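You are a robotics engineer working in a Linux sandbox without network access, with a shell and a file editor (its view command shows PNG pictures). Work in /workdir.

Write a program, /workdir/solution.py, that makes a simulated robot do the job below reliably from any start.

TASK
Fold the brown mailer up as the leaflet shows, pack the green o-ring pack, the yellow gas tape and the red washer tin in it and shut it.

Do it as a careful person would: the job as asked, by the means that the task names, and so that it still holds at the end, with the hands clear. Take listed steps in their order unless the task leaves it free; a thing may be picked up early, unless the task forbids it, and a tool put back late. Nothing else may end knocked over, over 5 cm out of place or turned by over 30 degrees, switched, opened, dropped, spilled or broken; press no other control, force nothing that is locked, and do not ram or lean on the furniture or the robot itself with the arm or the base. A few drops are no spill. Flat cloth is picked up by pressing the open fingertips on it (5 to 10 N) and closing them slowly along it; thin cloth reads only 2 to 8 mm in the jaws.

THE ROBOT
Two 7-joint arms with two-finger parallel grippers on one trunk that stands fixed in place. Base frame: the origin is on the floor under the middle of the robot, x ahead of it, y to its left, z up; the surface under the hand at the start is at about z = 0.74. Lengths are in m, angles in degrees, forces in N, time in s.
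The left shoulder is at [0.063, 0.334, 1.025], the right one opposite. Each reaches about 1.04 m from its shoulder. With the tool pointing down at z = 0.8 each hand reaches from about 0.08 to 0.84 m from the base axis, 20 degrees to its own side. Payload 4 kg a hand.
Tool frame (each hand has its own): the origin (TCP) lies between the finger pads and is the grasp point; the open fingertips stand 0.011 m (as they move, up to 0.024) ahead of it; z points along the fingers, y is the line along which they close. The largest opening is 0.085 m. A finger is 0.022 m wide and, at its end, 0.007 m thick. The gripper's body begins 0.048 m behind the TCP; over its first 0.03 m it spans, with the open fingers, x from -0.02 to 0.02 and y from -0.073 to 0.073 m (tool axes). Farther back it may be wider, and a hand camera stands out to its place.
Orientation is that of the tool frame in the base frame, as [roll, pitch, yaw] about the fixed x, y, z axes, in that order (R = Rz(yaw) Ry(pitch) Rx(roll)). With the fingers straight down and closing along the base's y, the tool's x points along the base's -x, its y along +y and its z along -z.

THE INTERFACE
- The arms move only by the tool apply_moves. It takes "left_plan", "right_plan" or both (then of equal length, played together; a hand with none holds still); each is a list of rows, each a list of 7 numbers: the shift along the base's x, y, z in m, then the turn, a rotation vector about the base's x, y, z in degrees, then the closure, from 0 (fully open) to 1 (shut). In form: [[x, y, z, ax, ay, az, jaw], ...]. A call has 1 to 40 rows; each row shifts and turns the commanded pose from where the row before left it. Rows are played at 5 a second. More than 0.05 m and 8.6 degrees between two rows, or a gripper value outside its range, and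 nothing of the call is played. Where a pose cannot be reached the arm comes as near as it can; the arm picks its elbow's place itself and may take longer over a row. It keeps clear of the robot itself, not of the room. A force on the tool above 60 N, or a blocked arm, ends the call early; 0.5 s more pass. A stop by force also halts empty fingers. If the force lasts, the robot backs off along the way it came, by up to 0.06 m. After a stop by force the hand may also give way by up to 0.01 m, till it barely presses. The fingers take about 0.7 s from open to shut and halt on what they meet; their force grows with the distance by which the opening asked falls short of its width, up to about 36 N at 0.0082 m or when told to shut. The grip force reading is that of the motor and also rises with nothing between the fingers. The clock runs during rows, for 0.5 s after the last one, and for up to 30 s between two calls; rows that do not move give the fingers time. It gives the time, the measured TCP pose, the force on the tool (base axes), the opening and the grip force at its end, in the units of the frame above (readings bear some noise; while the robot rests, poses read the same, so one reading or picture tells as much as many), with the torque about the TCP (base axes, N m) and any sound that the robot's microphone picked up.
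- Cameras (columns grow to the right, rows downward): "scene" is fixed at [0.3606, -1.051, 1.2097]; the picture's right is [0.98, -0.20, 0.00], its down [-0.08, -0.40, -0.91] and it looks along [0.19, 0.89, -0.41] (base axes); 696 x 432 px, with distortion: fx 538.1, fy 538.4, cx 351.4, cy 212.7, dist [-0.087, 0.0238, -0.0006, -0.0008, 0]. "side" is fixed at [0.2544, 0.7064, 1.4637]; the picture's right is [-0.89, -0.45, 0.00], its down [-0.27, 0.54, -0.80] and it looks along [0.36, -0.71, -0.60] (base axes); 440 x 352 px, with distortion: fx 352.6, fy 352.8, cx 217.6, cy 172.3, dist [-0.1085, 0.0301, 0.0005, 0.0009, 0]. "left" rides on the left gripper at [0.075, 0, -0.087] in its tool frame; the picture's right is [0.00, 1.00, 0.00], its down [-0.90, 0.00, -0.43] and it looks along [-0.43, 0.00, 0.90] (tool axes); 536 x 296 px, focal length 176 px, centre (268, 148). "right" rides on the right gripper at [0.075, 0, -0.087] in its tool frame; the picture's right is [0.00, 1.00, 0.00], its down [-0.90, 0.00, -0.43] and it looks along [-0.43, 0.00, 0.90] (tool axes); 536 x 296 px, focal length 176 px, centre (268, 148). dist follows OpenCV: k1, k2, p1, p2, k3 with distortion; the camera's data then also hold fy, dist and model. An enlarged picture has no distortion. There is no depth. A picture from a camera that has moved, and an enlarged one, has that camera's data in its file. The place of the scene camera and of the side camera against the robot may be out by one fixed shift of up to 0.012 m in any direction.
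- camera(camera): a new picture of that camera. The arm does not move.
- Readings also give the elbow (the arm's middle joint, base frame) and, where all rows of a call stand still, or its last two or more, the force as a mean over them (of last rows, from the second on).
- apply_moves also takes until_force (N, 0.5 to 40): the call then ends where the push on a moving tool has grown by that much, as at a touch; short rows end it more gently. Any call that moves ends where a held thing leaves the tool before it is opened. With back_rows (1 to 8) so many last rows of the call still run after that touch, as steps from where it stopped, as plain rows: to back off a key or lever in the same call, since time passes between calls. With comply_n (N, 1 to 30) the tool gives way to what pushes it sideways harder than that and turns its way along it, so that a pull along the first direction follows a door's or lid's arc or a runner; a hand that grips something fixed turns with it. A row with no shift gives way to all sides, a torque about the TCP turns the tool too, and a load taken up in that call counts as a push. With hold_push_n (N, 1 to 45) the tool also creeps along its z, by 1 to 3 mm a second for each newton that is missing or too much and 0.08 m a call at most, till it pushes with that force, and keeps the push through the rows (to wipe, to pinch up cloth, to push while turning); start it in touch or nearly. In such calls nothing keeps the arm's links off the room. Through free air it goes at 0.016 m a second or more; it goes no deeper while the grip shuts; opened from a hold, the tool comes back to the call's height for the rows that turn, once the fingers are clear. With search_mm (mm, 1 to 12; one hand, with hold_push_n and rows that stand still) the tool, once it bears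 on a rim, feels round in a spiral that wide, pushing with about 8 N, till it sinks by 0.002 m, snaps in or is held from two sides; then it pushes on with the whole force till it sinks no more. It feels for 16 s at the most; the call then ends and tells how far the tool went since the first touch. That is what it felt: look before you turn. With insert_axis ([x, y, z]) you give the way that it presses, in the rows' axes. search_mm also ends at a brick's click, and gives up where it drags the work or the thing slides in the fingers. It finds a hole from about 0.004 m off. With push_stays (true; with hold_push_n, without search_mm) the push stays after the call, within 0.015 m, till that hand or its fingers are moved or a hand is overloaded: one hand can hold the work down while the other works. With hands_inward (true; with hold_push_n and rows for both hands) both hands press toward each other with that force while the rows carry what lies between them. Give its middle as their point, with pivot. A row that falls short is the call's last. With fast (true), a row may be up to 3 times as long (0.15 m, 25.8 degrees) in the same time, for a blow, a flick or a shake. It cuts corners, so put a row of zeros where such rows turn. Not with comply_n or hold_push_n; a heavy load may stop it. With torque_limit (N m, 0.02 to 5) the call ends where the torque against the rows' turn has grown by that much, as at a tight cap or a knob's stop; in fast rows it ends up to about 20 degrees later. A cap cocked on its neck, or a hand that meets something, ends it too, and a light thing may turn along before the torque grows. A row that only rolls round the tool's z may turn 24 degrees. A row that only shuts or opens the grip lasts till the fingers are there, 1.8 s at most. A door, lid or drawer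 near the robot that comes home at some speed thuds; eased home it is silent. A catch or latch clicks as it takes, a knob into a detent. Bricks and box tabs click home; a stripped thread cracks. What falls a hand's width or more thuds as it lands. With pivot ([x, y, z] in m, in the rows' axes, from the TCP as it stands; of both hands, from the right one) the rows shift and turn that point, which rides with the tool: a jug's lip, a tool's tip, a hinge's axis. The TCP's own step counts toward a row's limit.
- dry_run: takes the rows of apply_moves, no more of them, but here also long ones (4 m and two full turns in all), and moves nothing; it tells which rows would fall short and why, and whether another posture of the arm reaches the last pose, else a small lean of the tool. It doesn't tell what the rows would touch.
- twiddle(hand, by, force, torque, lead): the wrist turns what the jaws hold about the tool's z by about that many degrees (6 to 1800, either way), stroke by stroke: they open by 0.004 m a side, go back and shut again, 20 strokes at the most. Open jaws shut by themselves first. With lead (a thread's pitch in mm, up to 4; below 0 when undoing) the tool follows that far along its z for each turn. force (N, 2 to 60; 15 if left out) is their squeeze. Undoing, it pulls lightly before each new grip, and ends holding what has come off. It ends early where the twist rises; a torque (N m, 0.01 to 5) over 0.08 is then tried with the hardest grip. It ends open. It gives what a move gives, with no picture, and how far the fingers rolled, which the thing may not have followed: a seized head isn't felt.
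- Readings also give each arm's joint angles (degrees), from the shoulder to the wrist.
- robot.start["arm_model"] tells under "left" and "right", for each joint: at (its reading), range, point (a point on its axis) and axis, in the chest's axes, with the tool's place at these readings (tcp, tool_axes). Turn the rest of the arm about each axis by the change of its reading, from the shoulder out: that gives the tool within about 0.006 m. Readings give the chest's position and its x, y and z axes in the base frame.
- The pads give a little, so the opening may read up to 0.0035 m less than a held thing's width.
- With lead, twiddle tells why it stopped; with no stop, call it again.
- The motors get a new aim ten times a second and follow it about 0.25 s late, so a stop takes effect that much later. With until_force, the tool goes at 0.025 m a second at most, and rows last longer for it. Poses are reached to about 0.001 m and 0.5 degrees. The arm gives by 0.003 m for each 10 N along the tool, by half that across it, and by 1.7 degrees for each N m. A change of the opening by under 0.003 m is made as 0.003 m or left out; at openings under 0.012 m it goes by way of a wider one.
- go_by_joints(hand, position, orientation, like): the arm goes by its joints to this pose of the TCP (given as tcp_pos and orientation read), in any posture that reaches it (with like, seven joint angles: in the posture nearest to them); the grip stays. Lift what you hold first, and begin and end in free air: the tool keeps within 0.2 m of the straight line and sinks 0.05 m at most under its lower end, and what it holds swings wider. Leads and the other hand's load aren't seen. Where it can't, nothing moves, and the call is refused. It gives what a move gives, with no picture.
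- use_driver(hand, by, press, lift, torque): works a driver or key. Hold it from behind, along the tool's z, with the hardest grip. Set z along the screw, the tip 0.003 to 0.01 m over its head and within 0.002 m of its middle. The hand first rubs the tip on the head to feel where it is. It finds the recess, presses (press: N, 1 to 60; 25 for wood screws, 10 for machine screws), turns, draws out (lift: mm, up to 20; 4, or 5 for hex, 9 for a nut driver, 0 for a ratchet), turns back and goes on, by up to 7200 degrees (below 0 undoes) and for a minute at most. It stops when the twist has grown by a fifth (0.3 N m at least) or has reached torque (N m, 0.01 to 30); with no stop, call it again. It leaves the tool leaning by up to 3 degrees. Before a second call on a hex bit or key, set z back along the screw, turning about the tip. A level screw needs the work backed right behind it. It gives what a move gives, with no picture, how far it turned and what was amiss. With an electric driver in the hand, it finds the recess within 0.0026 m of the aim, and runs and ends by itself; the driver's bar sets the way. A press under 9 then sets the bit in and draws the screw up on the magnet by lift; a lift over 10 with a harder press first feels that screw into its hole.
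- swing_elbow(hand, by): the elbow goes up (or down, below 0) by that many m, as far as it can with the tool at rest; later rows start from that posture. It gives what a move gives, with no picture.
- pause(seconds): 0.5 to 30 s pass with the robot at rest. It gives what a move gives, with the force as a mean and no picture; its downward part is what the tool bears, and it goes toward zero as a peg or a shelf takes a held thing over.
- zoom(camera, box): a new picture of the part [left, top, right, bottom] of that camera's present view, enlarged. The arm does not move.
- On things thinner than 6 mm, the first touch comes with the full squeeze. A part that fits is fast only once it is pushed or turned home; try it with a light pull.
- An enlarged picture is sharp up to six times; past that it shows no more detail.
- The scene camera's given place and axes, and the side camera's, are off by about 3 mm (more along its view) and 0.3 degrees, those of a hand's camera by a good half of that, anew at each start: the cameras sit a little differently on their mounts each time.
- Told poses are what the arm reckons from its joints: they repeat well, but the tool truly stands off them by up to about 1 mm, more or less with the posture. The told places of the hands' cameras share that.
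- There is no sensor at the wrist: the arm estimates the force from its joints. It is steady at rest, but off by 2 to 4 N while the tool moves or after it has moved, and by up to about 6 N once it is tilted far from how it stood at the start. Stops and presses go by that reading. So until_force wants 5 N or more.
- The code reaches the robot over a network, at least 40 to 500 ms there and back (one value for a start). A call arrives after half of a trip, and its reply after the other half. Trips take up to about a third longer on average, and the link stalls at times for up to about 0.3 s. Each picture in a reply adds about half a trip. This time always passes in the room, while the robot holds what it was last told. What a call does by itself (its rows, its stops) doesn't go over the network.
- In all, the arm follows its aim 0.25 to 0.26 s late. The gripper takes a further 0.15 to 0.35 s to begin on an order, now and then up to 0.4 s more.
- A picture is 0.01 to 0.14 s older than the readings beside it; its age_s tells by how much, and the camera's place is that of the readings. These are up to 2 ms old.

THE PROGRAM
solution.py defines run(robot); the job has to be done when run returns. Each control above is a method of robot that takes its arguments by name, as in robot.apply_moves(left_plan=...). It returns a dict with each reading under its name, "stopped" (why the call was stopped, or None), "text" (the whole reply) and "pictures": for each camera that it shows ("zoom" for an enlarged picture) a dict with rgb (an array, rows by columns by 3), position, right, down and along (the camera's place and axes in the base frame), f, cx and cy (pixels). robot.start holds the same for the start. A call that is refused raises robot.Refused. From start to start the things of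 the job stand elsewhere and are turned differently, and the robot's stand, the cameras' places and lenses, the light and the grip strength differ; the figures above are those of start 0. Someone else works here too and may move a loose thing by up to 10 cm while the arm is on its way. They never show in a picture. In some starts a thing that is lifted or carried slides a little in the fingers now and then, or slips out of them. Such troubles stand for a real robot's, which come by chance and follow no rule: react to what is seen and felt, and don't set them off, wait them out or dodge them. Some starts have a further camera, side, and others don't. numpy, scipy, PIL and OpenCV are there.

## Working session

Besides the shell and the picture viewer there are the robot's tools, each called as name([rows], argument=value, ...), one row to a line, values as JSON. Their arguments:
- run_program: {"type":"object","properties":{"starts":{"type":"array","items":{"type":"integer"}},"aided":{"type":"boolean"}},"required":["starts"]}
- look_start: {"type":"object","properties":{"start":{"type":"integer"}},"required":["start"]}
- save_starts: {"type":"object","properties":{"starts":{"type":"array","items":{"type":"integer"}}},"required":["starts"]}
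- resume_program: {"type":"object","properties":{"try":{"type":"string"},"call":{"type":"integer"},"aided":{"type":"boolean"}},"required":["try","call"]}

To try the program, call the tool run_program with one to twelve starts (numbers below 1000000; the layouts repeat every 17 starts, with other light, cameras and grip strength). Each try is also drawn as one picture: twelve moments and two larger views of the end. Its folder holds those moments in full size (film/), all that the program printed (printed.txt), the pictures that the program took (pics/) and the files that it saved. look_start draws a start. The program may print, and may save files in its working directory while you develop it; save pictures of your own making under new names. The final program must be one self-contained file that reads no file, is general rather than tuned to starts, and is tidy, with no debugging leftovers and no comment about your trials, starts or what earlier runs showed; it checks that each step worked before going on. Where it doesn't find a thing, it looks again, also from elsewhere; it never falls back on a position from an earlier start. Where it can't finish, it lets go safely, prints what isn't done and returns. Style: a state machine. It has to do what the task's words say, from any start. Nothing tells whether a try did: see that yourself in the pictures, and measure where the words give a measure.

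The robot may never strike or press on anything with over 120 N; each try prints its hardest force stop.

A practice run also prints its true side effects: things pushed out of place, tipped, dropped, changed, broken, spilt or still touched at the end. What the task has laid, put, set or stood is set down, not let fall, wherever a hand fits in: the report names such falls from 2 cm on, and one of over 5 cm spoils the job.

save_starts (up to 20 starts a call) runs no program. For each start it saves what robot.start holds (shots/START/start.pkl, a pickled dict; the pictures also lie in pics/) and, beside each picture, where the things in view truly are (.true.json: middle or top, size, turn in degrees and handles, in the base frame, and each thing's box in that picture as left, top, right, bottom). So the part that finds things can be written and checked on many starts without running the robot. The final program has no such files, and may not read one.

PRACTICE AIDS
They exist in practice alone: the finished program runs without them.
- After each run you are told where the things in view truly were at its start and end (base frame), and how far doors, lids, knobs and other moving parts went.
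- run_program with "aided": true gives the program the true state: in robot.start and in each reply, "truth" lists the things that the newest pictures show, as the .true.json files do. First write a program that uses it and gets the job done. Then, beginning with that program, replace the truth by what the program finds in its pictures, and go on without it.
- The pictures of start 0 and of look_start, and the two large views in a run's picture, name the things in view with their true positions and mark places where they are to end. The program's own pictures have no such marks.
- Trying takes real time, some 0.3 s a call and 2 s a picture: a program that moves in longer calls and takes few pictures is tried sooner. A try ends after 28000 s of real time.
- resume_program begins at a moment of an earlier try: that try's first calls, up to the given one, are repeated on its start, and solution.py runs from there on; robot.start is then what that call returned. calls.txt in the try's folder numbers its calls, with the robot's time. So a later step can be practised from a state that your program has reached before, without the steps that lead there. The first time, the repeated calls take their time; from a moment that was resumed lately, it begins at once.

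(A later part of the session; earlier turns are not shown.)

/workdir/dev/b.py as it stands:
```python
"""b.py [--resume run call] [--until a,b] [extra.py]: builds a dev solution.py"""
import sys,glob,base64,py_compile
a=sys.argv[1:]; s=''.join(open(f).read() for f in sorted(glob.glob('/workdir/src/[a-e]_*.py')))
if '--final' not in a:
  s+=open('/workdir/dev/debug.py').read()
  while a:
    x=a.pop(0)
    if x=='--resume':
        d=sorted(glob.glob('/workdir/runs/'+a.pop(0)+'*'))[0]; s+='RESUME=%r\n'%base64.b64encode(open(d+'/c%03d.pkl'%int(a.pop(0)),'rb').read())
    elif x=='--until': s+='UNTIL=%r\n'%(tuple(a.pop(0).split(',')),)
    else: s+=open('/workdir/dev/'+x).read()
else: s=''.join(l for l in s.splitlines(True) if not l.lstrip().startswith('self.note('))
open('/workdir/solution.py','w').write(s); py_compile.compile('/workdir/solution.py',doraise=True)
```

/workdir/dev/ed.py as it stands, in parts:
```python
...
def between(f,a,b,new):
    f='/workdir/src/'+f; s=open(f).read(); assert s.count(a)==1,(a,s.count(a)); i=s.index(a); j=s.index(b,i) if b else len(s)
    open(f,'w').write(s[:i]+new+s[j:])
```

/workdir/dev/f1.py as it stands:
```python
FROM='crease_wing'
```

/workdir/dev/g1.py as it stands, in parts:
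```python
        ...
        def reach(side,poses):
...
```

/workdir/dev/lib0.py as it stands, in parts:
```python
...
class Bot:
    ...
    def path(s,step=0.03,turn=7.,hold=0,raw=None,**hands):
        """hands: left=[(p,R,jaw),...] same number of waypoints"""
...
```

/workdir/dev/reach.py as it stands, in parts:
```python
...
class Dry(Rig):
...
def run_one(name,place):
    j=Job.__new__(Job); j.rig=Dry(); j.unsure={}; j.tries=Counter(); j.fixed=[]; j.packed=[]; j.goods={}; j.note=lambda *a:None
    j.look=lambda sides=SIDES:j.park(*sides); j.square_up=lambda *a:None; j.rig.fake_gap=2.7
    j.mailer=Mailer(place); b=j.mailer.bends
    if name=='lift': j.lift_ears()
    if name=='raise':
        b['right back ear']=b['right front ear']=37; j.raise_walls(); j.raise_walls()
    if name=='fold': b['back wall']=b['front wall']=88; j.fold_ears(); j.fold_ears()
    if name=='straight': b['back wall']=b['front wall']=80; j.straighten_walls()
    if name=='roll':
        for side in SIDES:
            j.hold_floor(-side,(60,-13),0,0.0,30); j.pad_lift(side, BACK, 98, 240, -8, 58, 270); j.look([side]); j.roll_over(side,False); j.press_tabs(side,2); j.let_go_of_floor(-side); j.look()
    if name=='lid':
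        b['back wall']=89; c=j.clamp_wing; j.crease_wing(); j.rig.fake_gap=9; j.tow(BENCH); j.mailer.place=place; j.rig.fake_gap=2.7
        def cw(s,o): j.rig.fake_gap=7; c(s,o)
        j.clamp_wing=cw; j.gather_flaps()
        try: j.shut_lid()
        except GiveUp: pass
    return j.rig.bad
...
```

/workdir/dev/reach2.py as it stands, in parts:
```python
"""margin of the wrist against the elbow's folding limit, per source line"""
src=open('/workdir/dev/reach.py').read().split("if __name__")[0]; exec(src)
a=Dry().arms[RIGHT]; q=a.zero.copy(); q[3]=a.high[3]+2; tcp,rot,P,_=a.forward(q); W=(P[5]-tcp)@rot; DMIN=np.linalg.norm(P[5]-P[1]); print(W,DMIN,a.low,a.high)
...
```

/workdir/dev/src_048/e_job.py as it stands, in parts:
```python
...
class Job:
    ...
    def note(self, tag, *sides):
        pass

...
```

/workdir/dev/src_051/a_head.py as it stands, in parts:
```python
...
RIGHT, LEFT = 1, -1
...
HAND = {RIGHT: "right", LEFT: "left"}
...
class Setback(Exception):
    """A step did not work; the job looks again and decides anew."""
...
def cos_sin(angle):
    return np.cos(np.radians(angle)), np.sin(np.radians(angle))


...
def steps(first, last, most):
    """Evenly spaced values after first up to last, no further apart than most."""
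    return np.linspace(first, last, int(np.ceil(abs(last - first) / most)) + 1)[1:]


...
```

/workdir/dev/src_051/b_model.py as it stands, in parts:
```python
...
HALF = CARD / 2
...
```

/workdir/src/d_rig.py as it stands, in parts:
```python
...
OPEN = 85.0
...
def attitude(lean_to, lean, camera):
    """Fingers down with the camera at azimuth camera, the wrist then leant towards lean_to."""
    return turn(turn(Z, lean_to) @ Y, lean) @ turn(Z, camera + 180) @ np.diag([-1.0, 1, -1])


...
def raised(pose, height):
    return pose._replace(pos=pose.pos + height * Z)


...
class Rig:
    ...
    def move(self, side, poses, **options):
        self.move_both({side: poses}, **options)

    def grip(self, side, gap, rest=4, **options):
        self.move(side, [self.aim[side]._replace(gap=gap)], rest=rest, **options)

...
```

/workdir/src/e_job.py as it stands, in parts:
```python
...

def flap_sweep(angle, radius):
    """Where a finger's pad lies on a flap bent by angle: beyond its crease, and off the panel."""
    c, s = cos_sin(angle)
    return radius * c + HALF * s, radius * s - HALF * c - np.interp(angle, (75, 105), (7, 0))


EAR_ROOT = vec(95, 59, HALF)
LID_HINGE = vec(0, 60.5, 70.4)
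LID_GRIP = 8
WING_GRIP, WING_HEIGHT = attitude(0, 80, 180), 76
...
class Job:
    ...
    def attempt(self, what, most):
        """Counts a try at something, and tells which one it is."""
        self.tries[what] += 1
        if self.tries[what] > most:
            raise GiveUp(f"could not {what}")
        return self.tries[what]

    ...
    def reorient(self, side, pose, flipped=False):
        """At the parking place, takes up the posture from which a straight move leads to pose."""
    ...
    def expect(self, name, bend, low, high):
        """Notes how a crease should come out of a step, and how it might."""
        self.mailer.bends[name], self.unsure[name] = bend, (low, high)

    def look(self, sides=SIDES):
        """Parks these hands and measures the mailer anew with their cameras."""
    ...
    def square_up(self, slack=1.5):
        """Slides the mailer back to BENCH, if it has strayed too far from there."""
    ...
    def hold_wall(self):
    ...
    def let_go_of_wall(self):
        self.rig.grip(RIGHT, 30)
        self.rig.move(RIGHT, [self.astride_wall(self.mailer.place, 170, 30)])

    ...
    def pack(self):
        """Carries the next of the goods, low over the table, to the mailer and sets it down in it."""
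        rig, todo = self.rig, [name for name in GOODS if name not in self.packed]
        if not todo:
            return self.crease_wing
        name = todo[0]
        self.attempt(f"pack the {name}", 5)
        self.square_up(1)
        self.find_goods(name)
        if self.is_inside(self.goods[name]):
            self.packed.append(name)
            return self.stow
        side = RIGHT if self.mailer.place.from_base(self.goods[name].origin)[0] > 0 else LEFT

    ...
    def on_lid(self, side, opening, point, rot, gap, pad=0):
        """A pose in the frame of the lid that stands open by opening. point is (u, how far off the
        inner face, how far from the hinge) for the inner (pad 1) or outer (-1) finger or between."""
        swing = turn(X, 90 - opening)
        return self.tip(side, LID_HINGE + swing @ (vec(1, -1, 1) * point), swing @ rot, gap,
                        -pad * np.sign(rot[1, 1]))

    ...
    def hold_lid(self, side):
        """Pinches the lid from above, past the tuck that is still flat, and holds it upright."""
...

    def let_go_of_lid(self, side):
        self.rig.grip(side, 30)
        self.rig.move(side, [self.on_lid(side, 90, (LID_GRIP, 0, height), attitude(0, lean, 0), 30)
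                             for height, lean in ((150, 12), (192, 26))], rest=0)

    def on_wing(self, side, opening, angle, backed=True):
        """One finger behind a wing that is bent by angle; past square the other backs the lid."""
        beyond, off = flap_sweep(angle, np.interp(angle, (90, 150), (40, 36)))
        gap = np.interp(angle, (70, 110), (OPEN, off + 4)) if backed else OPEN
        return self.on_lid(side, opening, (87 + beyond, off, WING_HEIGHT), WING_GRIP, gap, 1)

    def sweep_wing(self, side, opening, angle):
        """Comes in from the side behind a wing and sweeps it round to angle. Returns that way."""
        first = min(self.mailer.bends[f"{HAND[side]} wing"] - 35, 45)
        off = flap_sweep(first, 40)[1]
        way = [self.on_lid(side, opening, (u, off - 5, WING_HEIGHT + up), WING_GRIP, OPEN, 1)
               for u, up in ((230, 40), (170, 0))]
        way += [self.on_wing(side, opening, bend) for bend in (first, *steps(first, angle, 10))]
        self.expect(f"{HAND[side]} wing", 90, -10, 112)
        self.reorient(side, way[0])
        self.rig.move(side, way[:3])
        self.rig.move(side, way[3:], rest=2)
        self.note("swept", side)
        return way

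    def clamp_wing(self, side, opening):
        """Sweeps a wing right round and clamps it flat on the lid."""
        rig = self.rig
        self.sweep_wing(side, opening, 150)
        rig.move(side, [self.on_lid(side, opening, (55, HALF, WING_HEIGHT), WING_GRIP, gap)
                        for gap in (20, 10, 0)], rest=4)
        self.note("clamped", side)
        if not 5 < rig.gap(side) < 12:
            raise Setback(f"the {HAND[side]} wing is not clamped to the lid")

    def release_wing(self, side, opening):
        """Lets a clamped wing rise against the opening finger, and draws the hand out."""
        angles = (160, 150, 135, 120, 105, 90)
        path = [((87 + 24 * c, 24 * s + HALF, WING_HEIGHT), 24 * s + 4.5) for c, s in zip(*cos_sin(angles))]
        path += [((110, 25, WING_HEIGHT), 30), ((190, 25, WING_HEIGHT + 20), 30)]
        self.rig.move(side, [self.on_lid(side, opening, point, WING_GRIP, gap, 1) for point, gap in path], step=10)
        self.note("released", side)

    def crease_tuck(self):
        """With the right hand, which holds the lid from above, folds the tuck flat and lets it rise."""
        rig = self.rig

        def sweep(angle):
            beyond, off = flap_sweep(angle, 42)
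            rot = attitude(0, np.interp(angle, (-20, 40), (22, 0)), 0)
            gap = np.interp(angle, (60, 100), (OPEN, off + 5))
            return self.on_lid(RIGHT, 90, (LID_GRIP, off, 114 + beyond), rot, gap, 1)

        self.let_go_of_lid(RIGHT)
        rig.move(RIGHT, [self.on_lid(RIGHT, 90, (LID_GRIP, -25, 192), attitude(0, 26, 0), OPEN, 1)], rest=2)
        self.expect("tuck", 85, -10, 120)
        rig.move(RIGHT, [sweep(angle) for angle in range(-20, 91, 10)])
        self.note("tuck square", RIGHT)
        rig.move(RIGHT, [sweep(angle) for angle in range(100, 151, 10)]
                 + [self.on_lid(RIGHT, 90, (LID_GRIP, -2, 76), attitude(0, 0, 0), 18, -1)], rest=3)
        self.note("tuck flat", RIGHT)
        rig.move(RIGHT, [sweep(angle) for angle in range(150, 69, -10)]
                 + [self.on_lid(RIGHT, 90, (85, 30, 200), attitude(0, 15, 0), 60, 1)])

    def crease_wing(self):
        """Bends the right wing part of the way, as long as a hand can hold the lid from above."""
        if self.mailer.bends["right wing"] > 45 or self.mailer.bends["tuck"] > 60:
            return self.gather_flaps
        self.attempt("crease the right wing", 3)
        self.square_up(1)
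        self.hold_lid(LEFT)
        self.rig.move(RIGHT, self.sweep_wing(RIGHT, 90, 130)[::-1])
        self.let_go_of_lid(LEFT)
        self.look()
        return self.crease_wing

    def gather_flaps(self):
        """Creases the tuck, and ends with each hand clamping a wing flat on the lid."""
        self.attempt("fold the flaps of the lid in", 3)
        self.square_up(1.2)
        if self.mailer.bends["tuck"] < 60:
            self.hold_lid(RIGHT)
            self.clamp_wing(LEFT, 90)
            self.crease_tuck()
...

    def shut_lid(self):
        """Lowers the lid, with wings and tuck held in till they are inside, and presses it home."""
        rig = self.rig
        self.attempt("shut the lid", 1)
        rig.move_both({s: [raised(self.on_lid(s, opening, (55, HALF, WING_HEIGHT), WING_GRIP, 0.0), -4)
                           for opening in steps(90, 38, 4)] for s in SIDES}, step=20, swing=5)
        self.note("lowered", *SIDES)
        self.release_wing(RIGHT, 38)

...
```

```bash
cd /workdir; cat > dev/sn.py <<'EOF'
import sys,glob,numpy as np
from PIL import Image
fs=sorted(glob.glob('/workdir/runs/'+sys.argv[1]+'*/s?.png')); ims=[np.array(Image.open(f).convert('RGB').resize((520,323))) for f in fs]
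ims+=[ims[0]*0]*(-len(ims)%3)
Image.fromarray(np.vstack([np.hstack(ims[i:i+3]) for i in range(0,len(ims),3)])).save('/tmp/v.png')
EOF
python3 dev/sn.py 055
```

```text
(no output)
```

View /tmp/v.png

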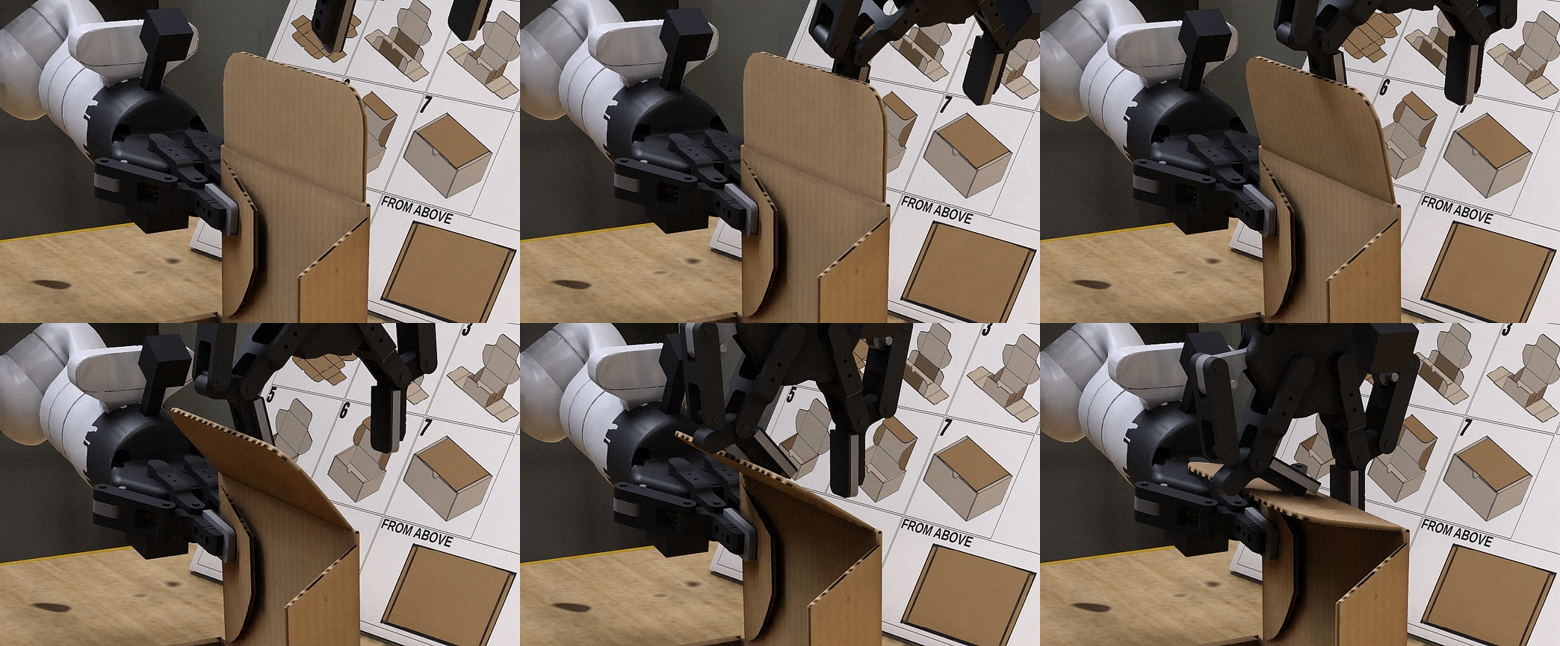

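```bash
cd /workdir; cat > /tmp/e.py <<'EOF'
import sys; sys.path.insert(0,'dev'); from ed import *
between('e_job.py','def flap_sweep(','EAR_ROOT =','''def flap_sweep(angle, radius, shut):
    """Where the pad of a finger, or the middle of both if shut, is when it bends a flap by angle:
    beyond the crease, and off the panel."""
    c, s = cos_sin(angle)
    return radius * c + HALF * s, radius * s - HALF * c + np.interp(angle, (75, 105), (-7, 7 * shut))


''')
between('e_job.py','    def let_go_of_lid(self','    def release_wing','''    def let_go_of_lid(self, side):
        self.rig.grip(side, 30)
        self.rig.move(side, [self.on_lid(side, 90, (LID_GRIP, 0, height), attitude(0, lean, 0), 30)
                             for height, lean in ((150, 12), (200, 26))], rest=0)

    def sweep_wing(self, side, opening, last, shut):
        """Comes in from the side behind a wing and sweeps it round to the angle last; returns that
        way. Of an open hand one finger does it, and past square the other backs the lid."""
        def at(u, off, up, gap):
            return self.on_lid(side, opening, (u, off, WING_HEIGHT + up), WING_GRIP, 0.0 if shut else gap, 1)

        way = [at(230, -35, 40, OPEN), at(170, -35, 0, OPEN)]
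        for angle in steps(-45, last, 10):
            beyond, off = flap_sweep(angle, np.interp(angle, (90, 150), (40, 36)), shut)
            way.append(at(87 + beyond, off, 0, np.interp(angle, (70, 110), (OPEN, off + 4))))
        self.expect(f"{HAND[side]} wing", 85, -10, 112)
        if np.linalg.norm(self.rig.aim[side].pos - way[0].pos) > 80:
            self.reorient(side, way[0])
        self.rig.move(side, way, rest=2)
        self.note("swept", side)
        return way

    def crease_wing(self, side, opening):
        self.rig.move(side, self.sweep_wing(side, opening, 130, shut=True)[::-1])

    def clamp_wing(self, side, opening):
        """Sweeps a creased wing right round and clamps it flat on the lid."""
        rig = self.rig
        self.sweep_wing(side, opening, 150, shut=False)
        rig.move(side, [self.on_lid(side, opening, (55, HALF, WING_HEIGHT), WING_GRIP, gap)
                        for gap in (20, 10, 0)], rest=4)
        self.note("clamped", side)
        if not 5 < rig.gap(side) < 12:
            raise Setback(f"the {HAND[side]} wing is not clamped to the lid")

''')
between('e_job.py','    def crease_tuck(self','    def shut_lid','''    def crease_tuck(self):
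        """With the shut right hand, folds the tuck of the upright lid far down and lets it rise."""
        def at(off, height, lean):
            return self.on_lid(RIGHT, 90, (-5, off, height), attitude(0, lean, 0), 0.0)

        way = [at(-25, 200, 26)]
        for angle in range(-20, 151, 10):
            beyond, off = flap_sweep(angle, 42, shut=True)
            way.append(at(off, 114 + beyond, np.interp(angle, (-20, 40), (22, 0))))
        self.expect("tuck", 85, -10, 120)
        self.reorient(RIGHT, way[0])
        self.rig.move(RIGHT, [raised(way[0], 20)] + way, rest=2)
        self.note("tuck flat", RIGHT)
        self.rig.move(RIGHT, way[:8:-1] + [at(30, 200, 15)])

    def crease_right_wing(self):
        """Bends the right wing part of the way, as long as a hand can hold the lid from above."""
        what, bends = "crease the right wing", self.mailer.bends
        if bends["right wing"] > (40 if self.tries[what] < 2 else 20) or bends["tuck"] > 25:
            return self.gather_flaps
        self.attempt(what, 3)
        self.square_up(1)
        self.hold_lid(LEFT)
        self.crease_wing(RIGHT, 90)
        self.let_go_of_lid(LEFT)
        self.look()
        return self.crease_right_wing

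    def gather_flaps(self):
        """Creases the other flaps of the lid, and ends with each hand clamping a wing flat on it."""
        self.attempt("fold the flaps of the lid in", 3)
        self.square_up(1.2)
        if self.mailer.bends["tuck"] < 25:
            self.hold_lid(RIGHT)
            self.crease_wing(LEFT, 90)
            self.clamp_wing(LEFT, 90)
            self.let_go_of_lid(RIGHT)
        else:
            opening = self.opening()
            self.hold_wall()
            self.clamp_wing(LEFT, opening)
            self.rig.move(LEFT, [self.on_lid(LEFT, angle, (55, HALF, WING_HEIGHT), WING_GRIP, 0.0)
                                 for angle in np.linspace(opening, 90, 6)])
            self.let_go_of_wall()
        while True:
            self.expect("lid", 1, -10, 10)
            self.expect("left wing", 172, 170, 174)
            try:
                self.look([RIGHT])
            finally:
                self.expect("left wing", 100, -10, 112)
            if self.mailer.bends["tuck"] > 70:
                break
            self.attempt("crease the tuck", 4)
            self.crease_tuck()
        self.clamp_wing(RIGHT, 90)
        return self.shut_lid

''')
sub('e_job.py','''            return self.crease_wing
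        name = todo[0]''','''            return self.crease_right_wing
        name = todo[0]''')
sub('dev/reach.py',"j.crease_wing();","j.crease_right_wing();")
sub('dev/reach.py',"def cw(s,o): j.rig.fake_gap=7; c(s,o)","def cw(s,o): j.rig.fake_gap=7; c(s,o)")
EOF
python3 /tmp/e.py; python3 dev/reach2.py lid | cut -c1-250; echo "FROM='crease_right_wing'" > dev/f1.py; python3 dev/b.py --resume 053_start12 456 f1.py
```

```text
[   0.11   -0.1  -309.5 ] 247.29630170499934 [-173. -124. -173.    4. -173. -115. -173.] [173. 124. 173. 143. 173. 115. 173.]
735.0563168877528
lid (0, 0, 0) {}
lid (-12, 0, 0) {}
lid (0, 0, -5) {}
lid (0, 0, 8) {}
lid (0, -30, 0) {}
lid (0, 30, 0) {}
lid (30, 0, 0) {}
lid (40, 20, 5) {}
lid (40, 20, -5) {('sweep_wi', 851, 'l', 'far'): 9}
lid (40, -20, 0) {}
```

resume_program(try="053_start12", call=456, aided=true)

```text
start 12: the program ran to its end; ended at 1622 s after 69 calls; force stops 0; side effects: none; picture: runs/056_start12/film.png
truly, at the start (base frame, m): brown mailer middle [0.592, -0.067, 0.741], turned -122.0 degrees; green o-ring pack middle [0.608, -0.434, 0.748], turned -80.0 degrees; brown mailer inside top [0.596, -0.069, 0.743], turned -122.0 degrees; yellow gas tape middle [0.514, -0.419, 0.748], turned -67.0 degrees; red washer tin middle [0.504, 0.266, 0.748], turned -7.0 degrees; brown mailer right inner wall middle [0.482, -0.243, 0.741], turned to 0.0 degrees (shut 90.0, open 0.0); brown mailer front wall middle [0.513, -0.017, 0.741], turned to 0.0 degrees (shut 90.0, open 0.0); brown mailer right wall top middle [0.501, -0.212, 0.741], turned to 0.0 degrees (shut 90.0, open 0.0); brown mailer right front ear middle [0.45, -0.121, 0.741], turned to -0.0 degrees (shut 90.0, open 0.0); brown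 mailer right outer wall middle [0.522, -0.18, 0.741], turned to -0.0 degrees (shut 90.0, open 0.0); brown mailer left front ear middle [0.578, 0.085, 0.741], turned to -0.0 degrees (shut 90.0, open 0.0); brown mailer right back ear middle [0.606, -0.218, 0.741], turned to 0.0 degrees (shut 90.0, open 0.0); brown mailer right lid wing middle [0.69, -0.261, 0.741], turned to 0.0 degrees (shut 90.0, open 0.0); brown mailer left outer wall middle [0.663, 0.046, 0.741], turned to -0.0 degrees (shut 90.0, open 0.0); brown mailer back wall middle [0.672, -0.116, 0.741], turned to -0.0 degrees (shut 90.0, open 0.0); brown mailer left wall top middle [0.683, 0.078, 0.741], turned to 0.0 degrees (shut 90.0, open 0.0)
truly, at the end (base frame, m): brown mailer middle [0.549, 0.002, 0.741], turned -88.0 degrees; green o-ring pack middle [0.523, 0.003, 0.751], turned -86.0 degrees; brown mailer inside top [0.553, 0.003, 0.743], turned -88.0 degrees; yellow gas tape middle [0.579, -0.043, 0.751], turned -67.0 degrees; red washer tin middle [0.572, 0.025, 0.751], turned -5.0 degrees; brown mailer left wall top middle [0.546, 0.098, 0.81], turned to 90.9 degrees (shut 90.0, open 0.0); brown mailer right wall top middle [0.552, -0.093, 0.811], turned to 87.8 degrees (shut 90.0, open 0.0); brown mailer left front ear middle [0.513, 0.096, 0.775], turned to 89.5 degrees (shut 90.0, open 0.0); brown mailer right front ear middle [0.519, -0.094, 0.775], turned to 89.5 degrees (shut 90.0, open 0.0); brown mailer left outer wall middle [0.546, 0.101, 0.776], turned to 89.6 degrees (shut 90.0, open 0.0); brown mailer left inner wall middle [0.547, 0.094, 0.776], turned to 88.5 degrees (shut 90.0, open 0.0); brown mailer right outer wall middle [0.553, -0.096, 0.776], turned to 89.6 degrees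 (shut 90.0, open 0.0); brown mailer left lid wing middle [0.548, 0.084, 0.783], turned to 103.2 degrees (shut 90.0, open 0.0); brown mailer right inner wall middle [0.552, -0.089, 0.777], turned to 91.6 degrees (shut 90.0, open 0.0); brown mailer right lid wing middle [0.553, -0.079, 0.783], turned to 102.7 degrees (shut 90.0, open 0.0); brown mailer lid middle [0.55, 0.002, 0.808], turned to 91.2 degrees (shut 90.0, open 0.0)
truly, parts that move: brown mailer right inner wall turns from 90 (shut) to 0 (open) degrees: 0 at the start, 0 to 92.1 on the way, 91.6 at the end; brown mailer front wall turns from 90 (shut) to 0 (open) degrees: 0 at the start, 0 to 89.5 on the way, 89.3 at the end; brown mailer right wall top turns from 90 (shut) to 0 (open) degrees: 0 at the start, 0 to 88.3 on the way, 87.8 at the end; brown mailer right front ear turns from 90 (shut) to 0 (open) degrees: -0 at the start, -0 to 89.5 on the way, 89.5 at the end; brown mailer right outer wall turns from 90 (shut) to 0 (open) degrees: -0 at the start, -0 to 89.7 on the way, 89.6 at the end; brown mailer left front ear turns from 90 (shut) to 0 (open) degrees: -0 at the start, -0 to 89.5 on the way, 89.5 at the end; brown mailer right back ear turns from 90 (shut) to 0 (open) degrees: 0 at the start, 0 to 89.5 on the way, 89.5 at the end; brown mailer right lid wing turns from 90 (shut) to 0 (open) degrees: 0 at the start, 0 to 172 on the way, 102.7 at the end
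```

```bash
cd /workdir; cut -c1-200 runs/056*/log.txt
```

```text
#463 held L lag=[-0.8 -0.1 -1. ] F=[ 2 1 -2] g=3.2 bw=89 tuck=2 rbe=90 rt=88 ri=92 lo=90 lt=91 li=88 z=2 pv=-22
#466 swept R lag=[ 0.2 -1.1 0.7] F=[ 4 -2 2] g=0.0 fw=89 ro=90 rw=129 z=2 pv=-21
#477 look 0.89 at=[11. 1. 1.] err=[ 0.4 0.9 -0.2] rw=50/68! pv=-22
#477 crease_right_wing -> crease_right_wing t=1429 at=[11. 1. 1.] err=[ 0.4 0.9 -0.2] pv=-22
#477 crease_right_wing -> gather_flaps t=1429 at=[11. 1. 1.] err=[ 0.4 0.9 -0.2] pv=-22
#482 held R lag=[-0.1 -0. -1.2] F=[1 0 1] g=2.8 pv=-22
#485 swept L lag=[ 0.2 -0.9 -0.4] F=[ 0 -1 1] g=0.0 err=[-2.8 0.5 0.4] lw=128 z=2 pv=-22
#487 swept L lag=[ 0.2 -0.5 0. ] F=[ 2 -1 2] g=22.8 err=[-3. 0.5 0.6] lw=148 z=2 pv=-21
#488 clamped L lag=[ 0.5 -0.5 -0.1] F=[2 0 0] g=7.6 err=[-2. 0.5 -0. ] lw=172 z=2 pv=-21
#494 look 0.92 at=[13. 3. 1.] err=[-0. 1.8 -0.2] lid=-2/-1 rw=48/68! lw=171/172 pv=-22
#497 tuck flat R lag=[-1.5 -1.9 5.1] F=[ 2 -3 10] g=0.0 tuck=144 z=2 pv=-22
#502 look 0.92 at=[13. 1. 2.] err=[-0.6 0.2 -0.2] lid=-1/-0 tuck=78/77 rw=49/68! lw=172/172 z=2 pv=-23
#505 swept R lag=[-0.6 0.3 -0.3] F=[ 2 -1 3] g=23.2 rw=150 z=2 pv=-22
#506 clamped R lag=[-0.5 -0.2 0. ] F=[ 1 -2 2] g=8.0 rw=172 z=2 pv=-23
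#506 gather_flaps -> shut_lid t=1571 at=[13. 1. 2.] err=[-1.4 1.6 -0.8] z=2 pv=-23
#507 lowered R lag=[-1.5 -0.2 0.5] F=[2 0 3] g=8.0 L lag=[ 1.8 -1.8 1.9] F=[5 1 3] g=7.6 err=[-0. 2.3 0.3] lid=51 rfe=90 pv=-23
#508 released R lag=[-0.8 -1.1 0.9] F=[1 0 1] g=31.3 rw=103 pv=-23
#511 tucked R lag=[-1.1 -2. 0.3] F=[ 0 -3 5] g=55.2 err=[-4.7 0.2 -1. ] tuck=115 pv=-24
#512 released L lag=[0.8 0.3 0.7] F=[2 0 0] g=28.3 err=[-7.7 -0.7 -1. ] lw=103 pv=-24
#513 22 R lag=[-0.8 -0.1 0.8] F=[0 1 6] g=53.1 err=[-11.6 -0.5 0. ] lid=68 tuck=108 pv=-27
#514 eased R lag=[-1.1 0.4 1.5] F=[0 2 6] g=85.1 err=[-8.6 -0.7 0. ] tuck=105 pv=-26
#516 pressed R lag=[-1.6 1.3 3.8] F=[ 2 0 10] g=86.0 err=[-5.9 -1. -0. ] lid=91 tuck=88 pv=-26
#525 look 0.95 at=[19. 3. 2.] err=[ 0.2 0.9 -0.2] lid=88/91 rw=90/103! lw=90/103! pv=-26
#525 shut_lid -> END t=1621 at=[19. 3. 2.] err=[ 0.2 0.9 -0.2] pv=-26 true:gre[ -2. -26. 11.] yel[46. 28. 11.] red[-22. 23. 11.]
```

```bash
cd /workdir; ls; wc -l src/*.py; ls dev; ls -d runs/* 2>/dev/null | tail -5
```

```text
__pycache__
dev
pics
runs
shots
solution.py
src
start0
   90 src/a_head.py
  120 src/b_model.py
  336 src/c_vision.py
  243 src/d_rig.py
  986 src/e_job.py
 1775 total
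b.py
debug.py
e1.py
e2.py
e3.py
ed.py
f1.py
g1.py
kin.py
lib.py
lib0.py
lib1.py
lib2.py
m.sh
mk.sh
off.py
ortho.py
p.sh
q.sh
reach.py
reach2.py
s.py
sn.py
src_048
src_051
steps.py
t1.py
t2.py
t3.py
t4.py
t5.py
t6.py
t7.py
t8.py
v.py
x1.py
x2.py
x3.py
runs/052_start7
runs/053_start12
runs/054_start12
runs/055_start12
runs/056_start12
```

```bash
cd /workdir; cat src/a_head.py src/b_model.py
```

```text
"""Fold a roll-end mailer up from its flat blank, pack three things in it and shut it.

Lengths are in mm and angles in degrees; only the class Rig speaks to the robot, in metres.
The mailer's frame has its origin on the table under the middle of the floor panel, u to the
right, v towards the lid and w up. Moves are written for the right hand on the right half of
the mailer and mirrored for the left. The states of the job are the methods of the class Job.
"""
import re
from collections import Counter, namedtuple

import cv2
import numpy as np
from scipy.spatial.transform import Rotation

TABLE = 740.0
RIGHT, LEFT = 1, -1
SIDES = (RIGHT, LEFT)
FRONT, BACK = -1, 1
HAND = {RIGHT: "right", LEFT: "left"}
END = {FRONT: "front", BACK: "back"}


class Setback(Exception):
    """A step did not work; the job looks again and decides anew."""


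class GiveUp(Exception):
    """A step has failed too often."""


# --------------------------------------------------------------------------------- geometry

def vec(*values):
    return np.array(values, float)


def unit(v):
    return v / np.linalg.norm(v, axis=-1, keepdims=True)


def cos_sin(angle):
    return np.cos(np.radians(angle)), np.sin(np.radians(angle))


def wrap(angle):
    return (angle + 180.0) % 360.0 - 180.0


def turn(axis, angle):
    return Rotation.from_rotvec(np.asarray(axis, float) * angle, degrees=True).as_matrix()


def turn_between(a, b):
    """Rotation vector, in degrees, that takes orientation a to orientation b."""
    return Rotation.from_matrix(b @ a.T).as_rotvec(degrees=True)


def nearest_rotation(m):
    u, _, vt = np.linalg.svd(m)
    return u @ vt


def steps(first, last, most):
    """Evenly spaced values after first up to last, no further apart than most."""
    return np.linspace(first, last, int(np.ceil(abs(last - first) / most)) + 1)[1:]


X, Y, Z = np.eye(3)


class Place:
    """A frame on the table top."""

    def __init__(self, x, y, yaw):
        self.x, self.y, self.yaw = float(x), float(y), float(yaw)
        self.origin = vec(x, y, TABLE)
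        self.axes = turn(Z, yaw)

    def to_base(self, points):
        return np.asarray(points, float) @ self.axes.T + self.origin

    def from_base(self, points):
        return (np.asarray(points, float) - self.origin) @ self.axes

    def moved(self, dx, dy, dyaw):
        return Place(self.x + dx, self.y + dy, self.yaw + dyaw)

    def offset_to(self, other):
        return vec(other.x - self.x, other.y - self.y, wrap(other.yaw - self.yaw))


# ------------------------------------------------------------------------------- the mailer

CARD = 2.8
HALF = CARD / 2
Panel = namedtuple("Panel", "parent outline edges")


def blank_panels():
    """The panels of the flat blank, parents first. Each outline begins with its crease;
    edges tells for each of its sides whether it is that crease (h), cut (c) or neither."""
    panels = {
        "floor": Panel(None, [(-98, -59), (98, -59), (98, 59), (-98, 59)], "----"),
        "front wall": Panel("floor", [(-95.5, -59), (95.5, -59), (95.5, -127.7), (11, -127.7),
                                      (-11, -127.7), (-95.5, -127.7)], "h-c-c-"),
        "back wall": Panel("floor", [(-95.5, 59), (95.5, 59), (95.5, 128), (-95.5, 128)], "h---"),
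        "lid": Panel("back wall", [(-87, 128), (87, 128), (87, 242), (-87, 242)], "h---"),
        "tuck": Panel("lid", [(-83, 242), (83, 242), (82, 288), (77, 300), (65, 305), (-65, 305),
                              (-77, 300), (-82, 288)], "hccccccc"),
    }
    ear = [(95.5, 62), (95.5, 126.5), (126, 124.5), (150, 110.5), (150, 66), (146, 62)]
    for side, hand in HAND.items():
        half = {
            "front ear": Panel("front wall", [(u, -v) for u, v in ear], "hccc-c"),
            "back ear": Panel("back wall", ear, "hccc-c"),
            "outer": Panel("floor", [(98, -60.5), (98, 60.5), (167, 60.5), (167, -60.5)], "hc-c"),
            "top": Panel(hand + " outer", [(167, -57), (167, 57), (174, 57), (174, -57)], "h---"),
            "inner": Panel(hand + " top", [(174, -56.7), (174, 56.7), (239.5, 54), (239.5, 42),
                                           (239.5, 21), (239.5, -21), (239.5, -42), (239.5, -54)],
                           "hcc-c-cc"),
            "wing": Panel("lid", [(87, 131), (87, 235), (146, 215.5), (146, 179), (130, 160),
                                  (116, 145), (99, 133.5)], "hcccccc"),
        }
        for name, (parent, outline, edges) in half.items():
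            panels[f"{hand} {name}"] = Panel(parent, [(side * u, v) for u, v in outline], edges)
    return {name: p._replace(outline=np.c_[p.outline, np.full(len(p.outline), HALF)])
            for name, p in panels.items()}


PANELS = blank_panels()
NAMES = list(PANELS)
PARENT = np.array([NAMES.index(p.parent or "floor") for p in PANELS.values()])


def outward_sides(outline):
    """Outward normals of a convex outline's sides, in its plane."""
    normals = unit(np.cross(np.roll(outline, -1, 0) - outline, Z))
    return normals * np.sign(np.sum(normals * (outline - outline.mean(0)), 1))[:, None]


OUTWARD = [outward_sides(p.outline) for p in PANELS.values()]
Marks = namedtuple("Marks", "panel point along outward crease")


def edge_marks(spacing=9.0):
    """Points along every crease and cut edge of the blank, by which it is seen."""
    marks = []
    for index, panel in enumerate(PANELS.values()):
        ends = np.roll(panel.outline, -1, 0)
        for a, b, outward, kind in zip(panel.outline, ends, OUTWARD[index], panel.edges):
            count = 0 if kind == "-" else int(np.linalg.norm(b - a) / spacing)
            marks += [(index, a + (b - a) * (k + 0.5) / count, unit(b - a), outward, kind == "h")
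                      for k in range(count)]
    return Marks(*map(np.array, zip(*marks)))


MARKS = edge_marks()


class Mailer:
    """Where the mailer is and how far each crease is bent."""

    def __init__(self, place, bends=None):
        self.place = place
        self.bends = bends or dict.fromkeys(NAMES, 0.0)

    def changed(self, shift=(0, 0, 0), bends=()):
        return Mailer(self.place.moved(*shift), {**self.bends, **dict(bends)})

    def frames(self):
        """Rotation and shift of each panel from the flat blank into the base frame."""
        rots, shifts = [self.place.axes], [self.place.origin]
        for index in range(1, len(NAMES)):
            hinge = PANELS[NAMES[index]].outline[0]
            bend = turn(np.cross(Z, OUTWARD[index][0]), self.bends[NAMES[index]])
            rot, shift = rots[PARENT[index]], shifts[PARENT[index]]
            rots.append(rot @ bend)
            shifts.append(shift + rot @ (hinge - bend @ hinge))
        return np.array(rots), np.array(shifts)

    def locate(self, panels, points):
        rots, shifts = self.frames()
        return np.einsum("nij,nj->ni", rots[panels], points) + shifts[panels]

    def marks_seen_from(self, eye):
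        """Panel, point in the blank and direction of the marks that no panel hides from eye.
        The points are moved onto that face or corner of the card which shows the edge."""
        rots, shifts = self.frames()
        eyes = np.einsum("nji,nj->ni", rots, eye - shifts)
        own, parent = MARKS.panel, PARENT[MARKS.panel]
        sight = eyes[own] - MARKS.point
        facing = np.sign(sight[:, 2])
        lift = Z * (facing * (np.sum(sight * MARKS.outward, 1) < 0))[:, None]
        parent_up = np.einsum("nji,nj->ni", rots[own], rots[parent][:, :, 2])
        inside = np.where((facing > 0) & (eyes[parent, 2] > HALF), 1.0, -1.0)
        corner = inside[:, None] * (Z + parent_up) / np.maximum(1 + parent_up[:, 2:], 0.7)
        points = MARKS.point + HALF * np.where(MARKS.crease[:, None], corner, lift)

        base = np.einsum("nij,nj->ni", rots[own], points) + shifts[own]
        seen = np.ones(len(own), bool)
        for index, panel in enumerate(PANELS.values()):
            start = (base - shifts[index]) @ rots[index]
            ray = unit(eyes[index] - start)
            reach = (HALF - start[:, 2]) / np.where(np.abs(ray[:, 2]) < 1e-6, 1e-6, ray[:, 2])
            hit = start + ray * reach[:, None]
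            beyond = hit @ OUTWARD[index].T - np.sum(panel.outline * OUTWARD[index], 1)
            touching = (own == index) | (MARKS.crease & (parent == index))
            seen &= (reach < 0.5) | (beyond.max(1) > np.where(touching, -1.5, 1.0))
        return own[seen], points[seen], MARKS.along[seen]
```

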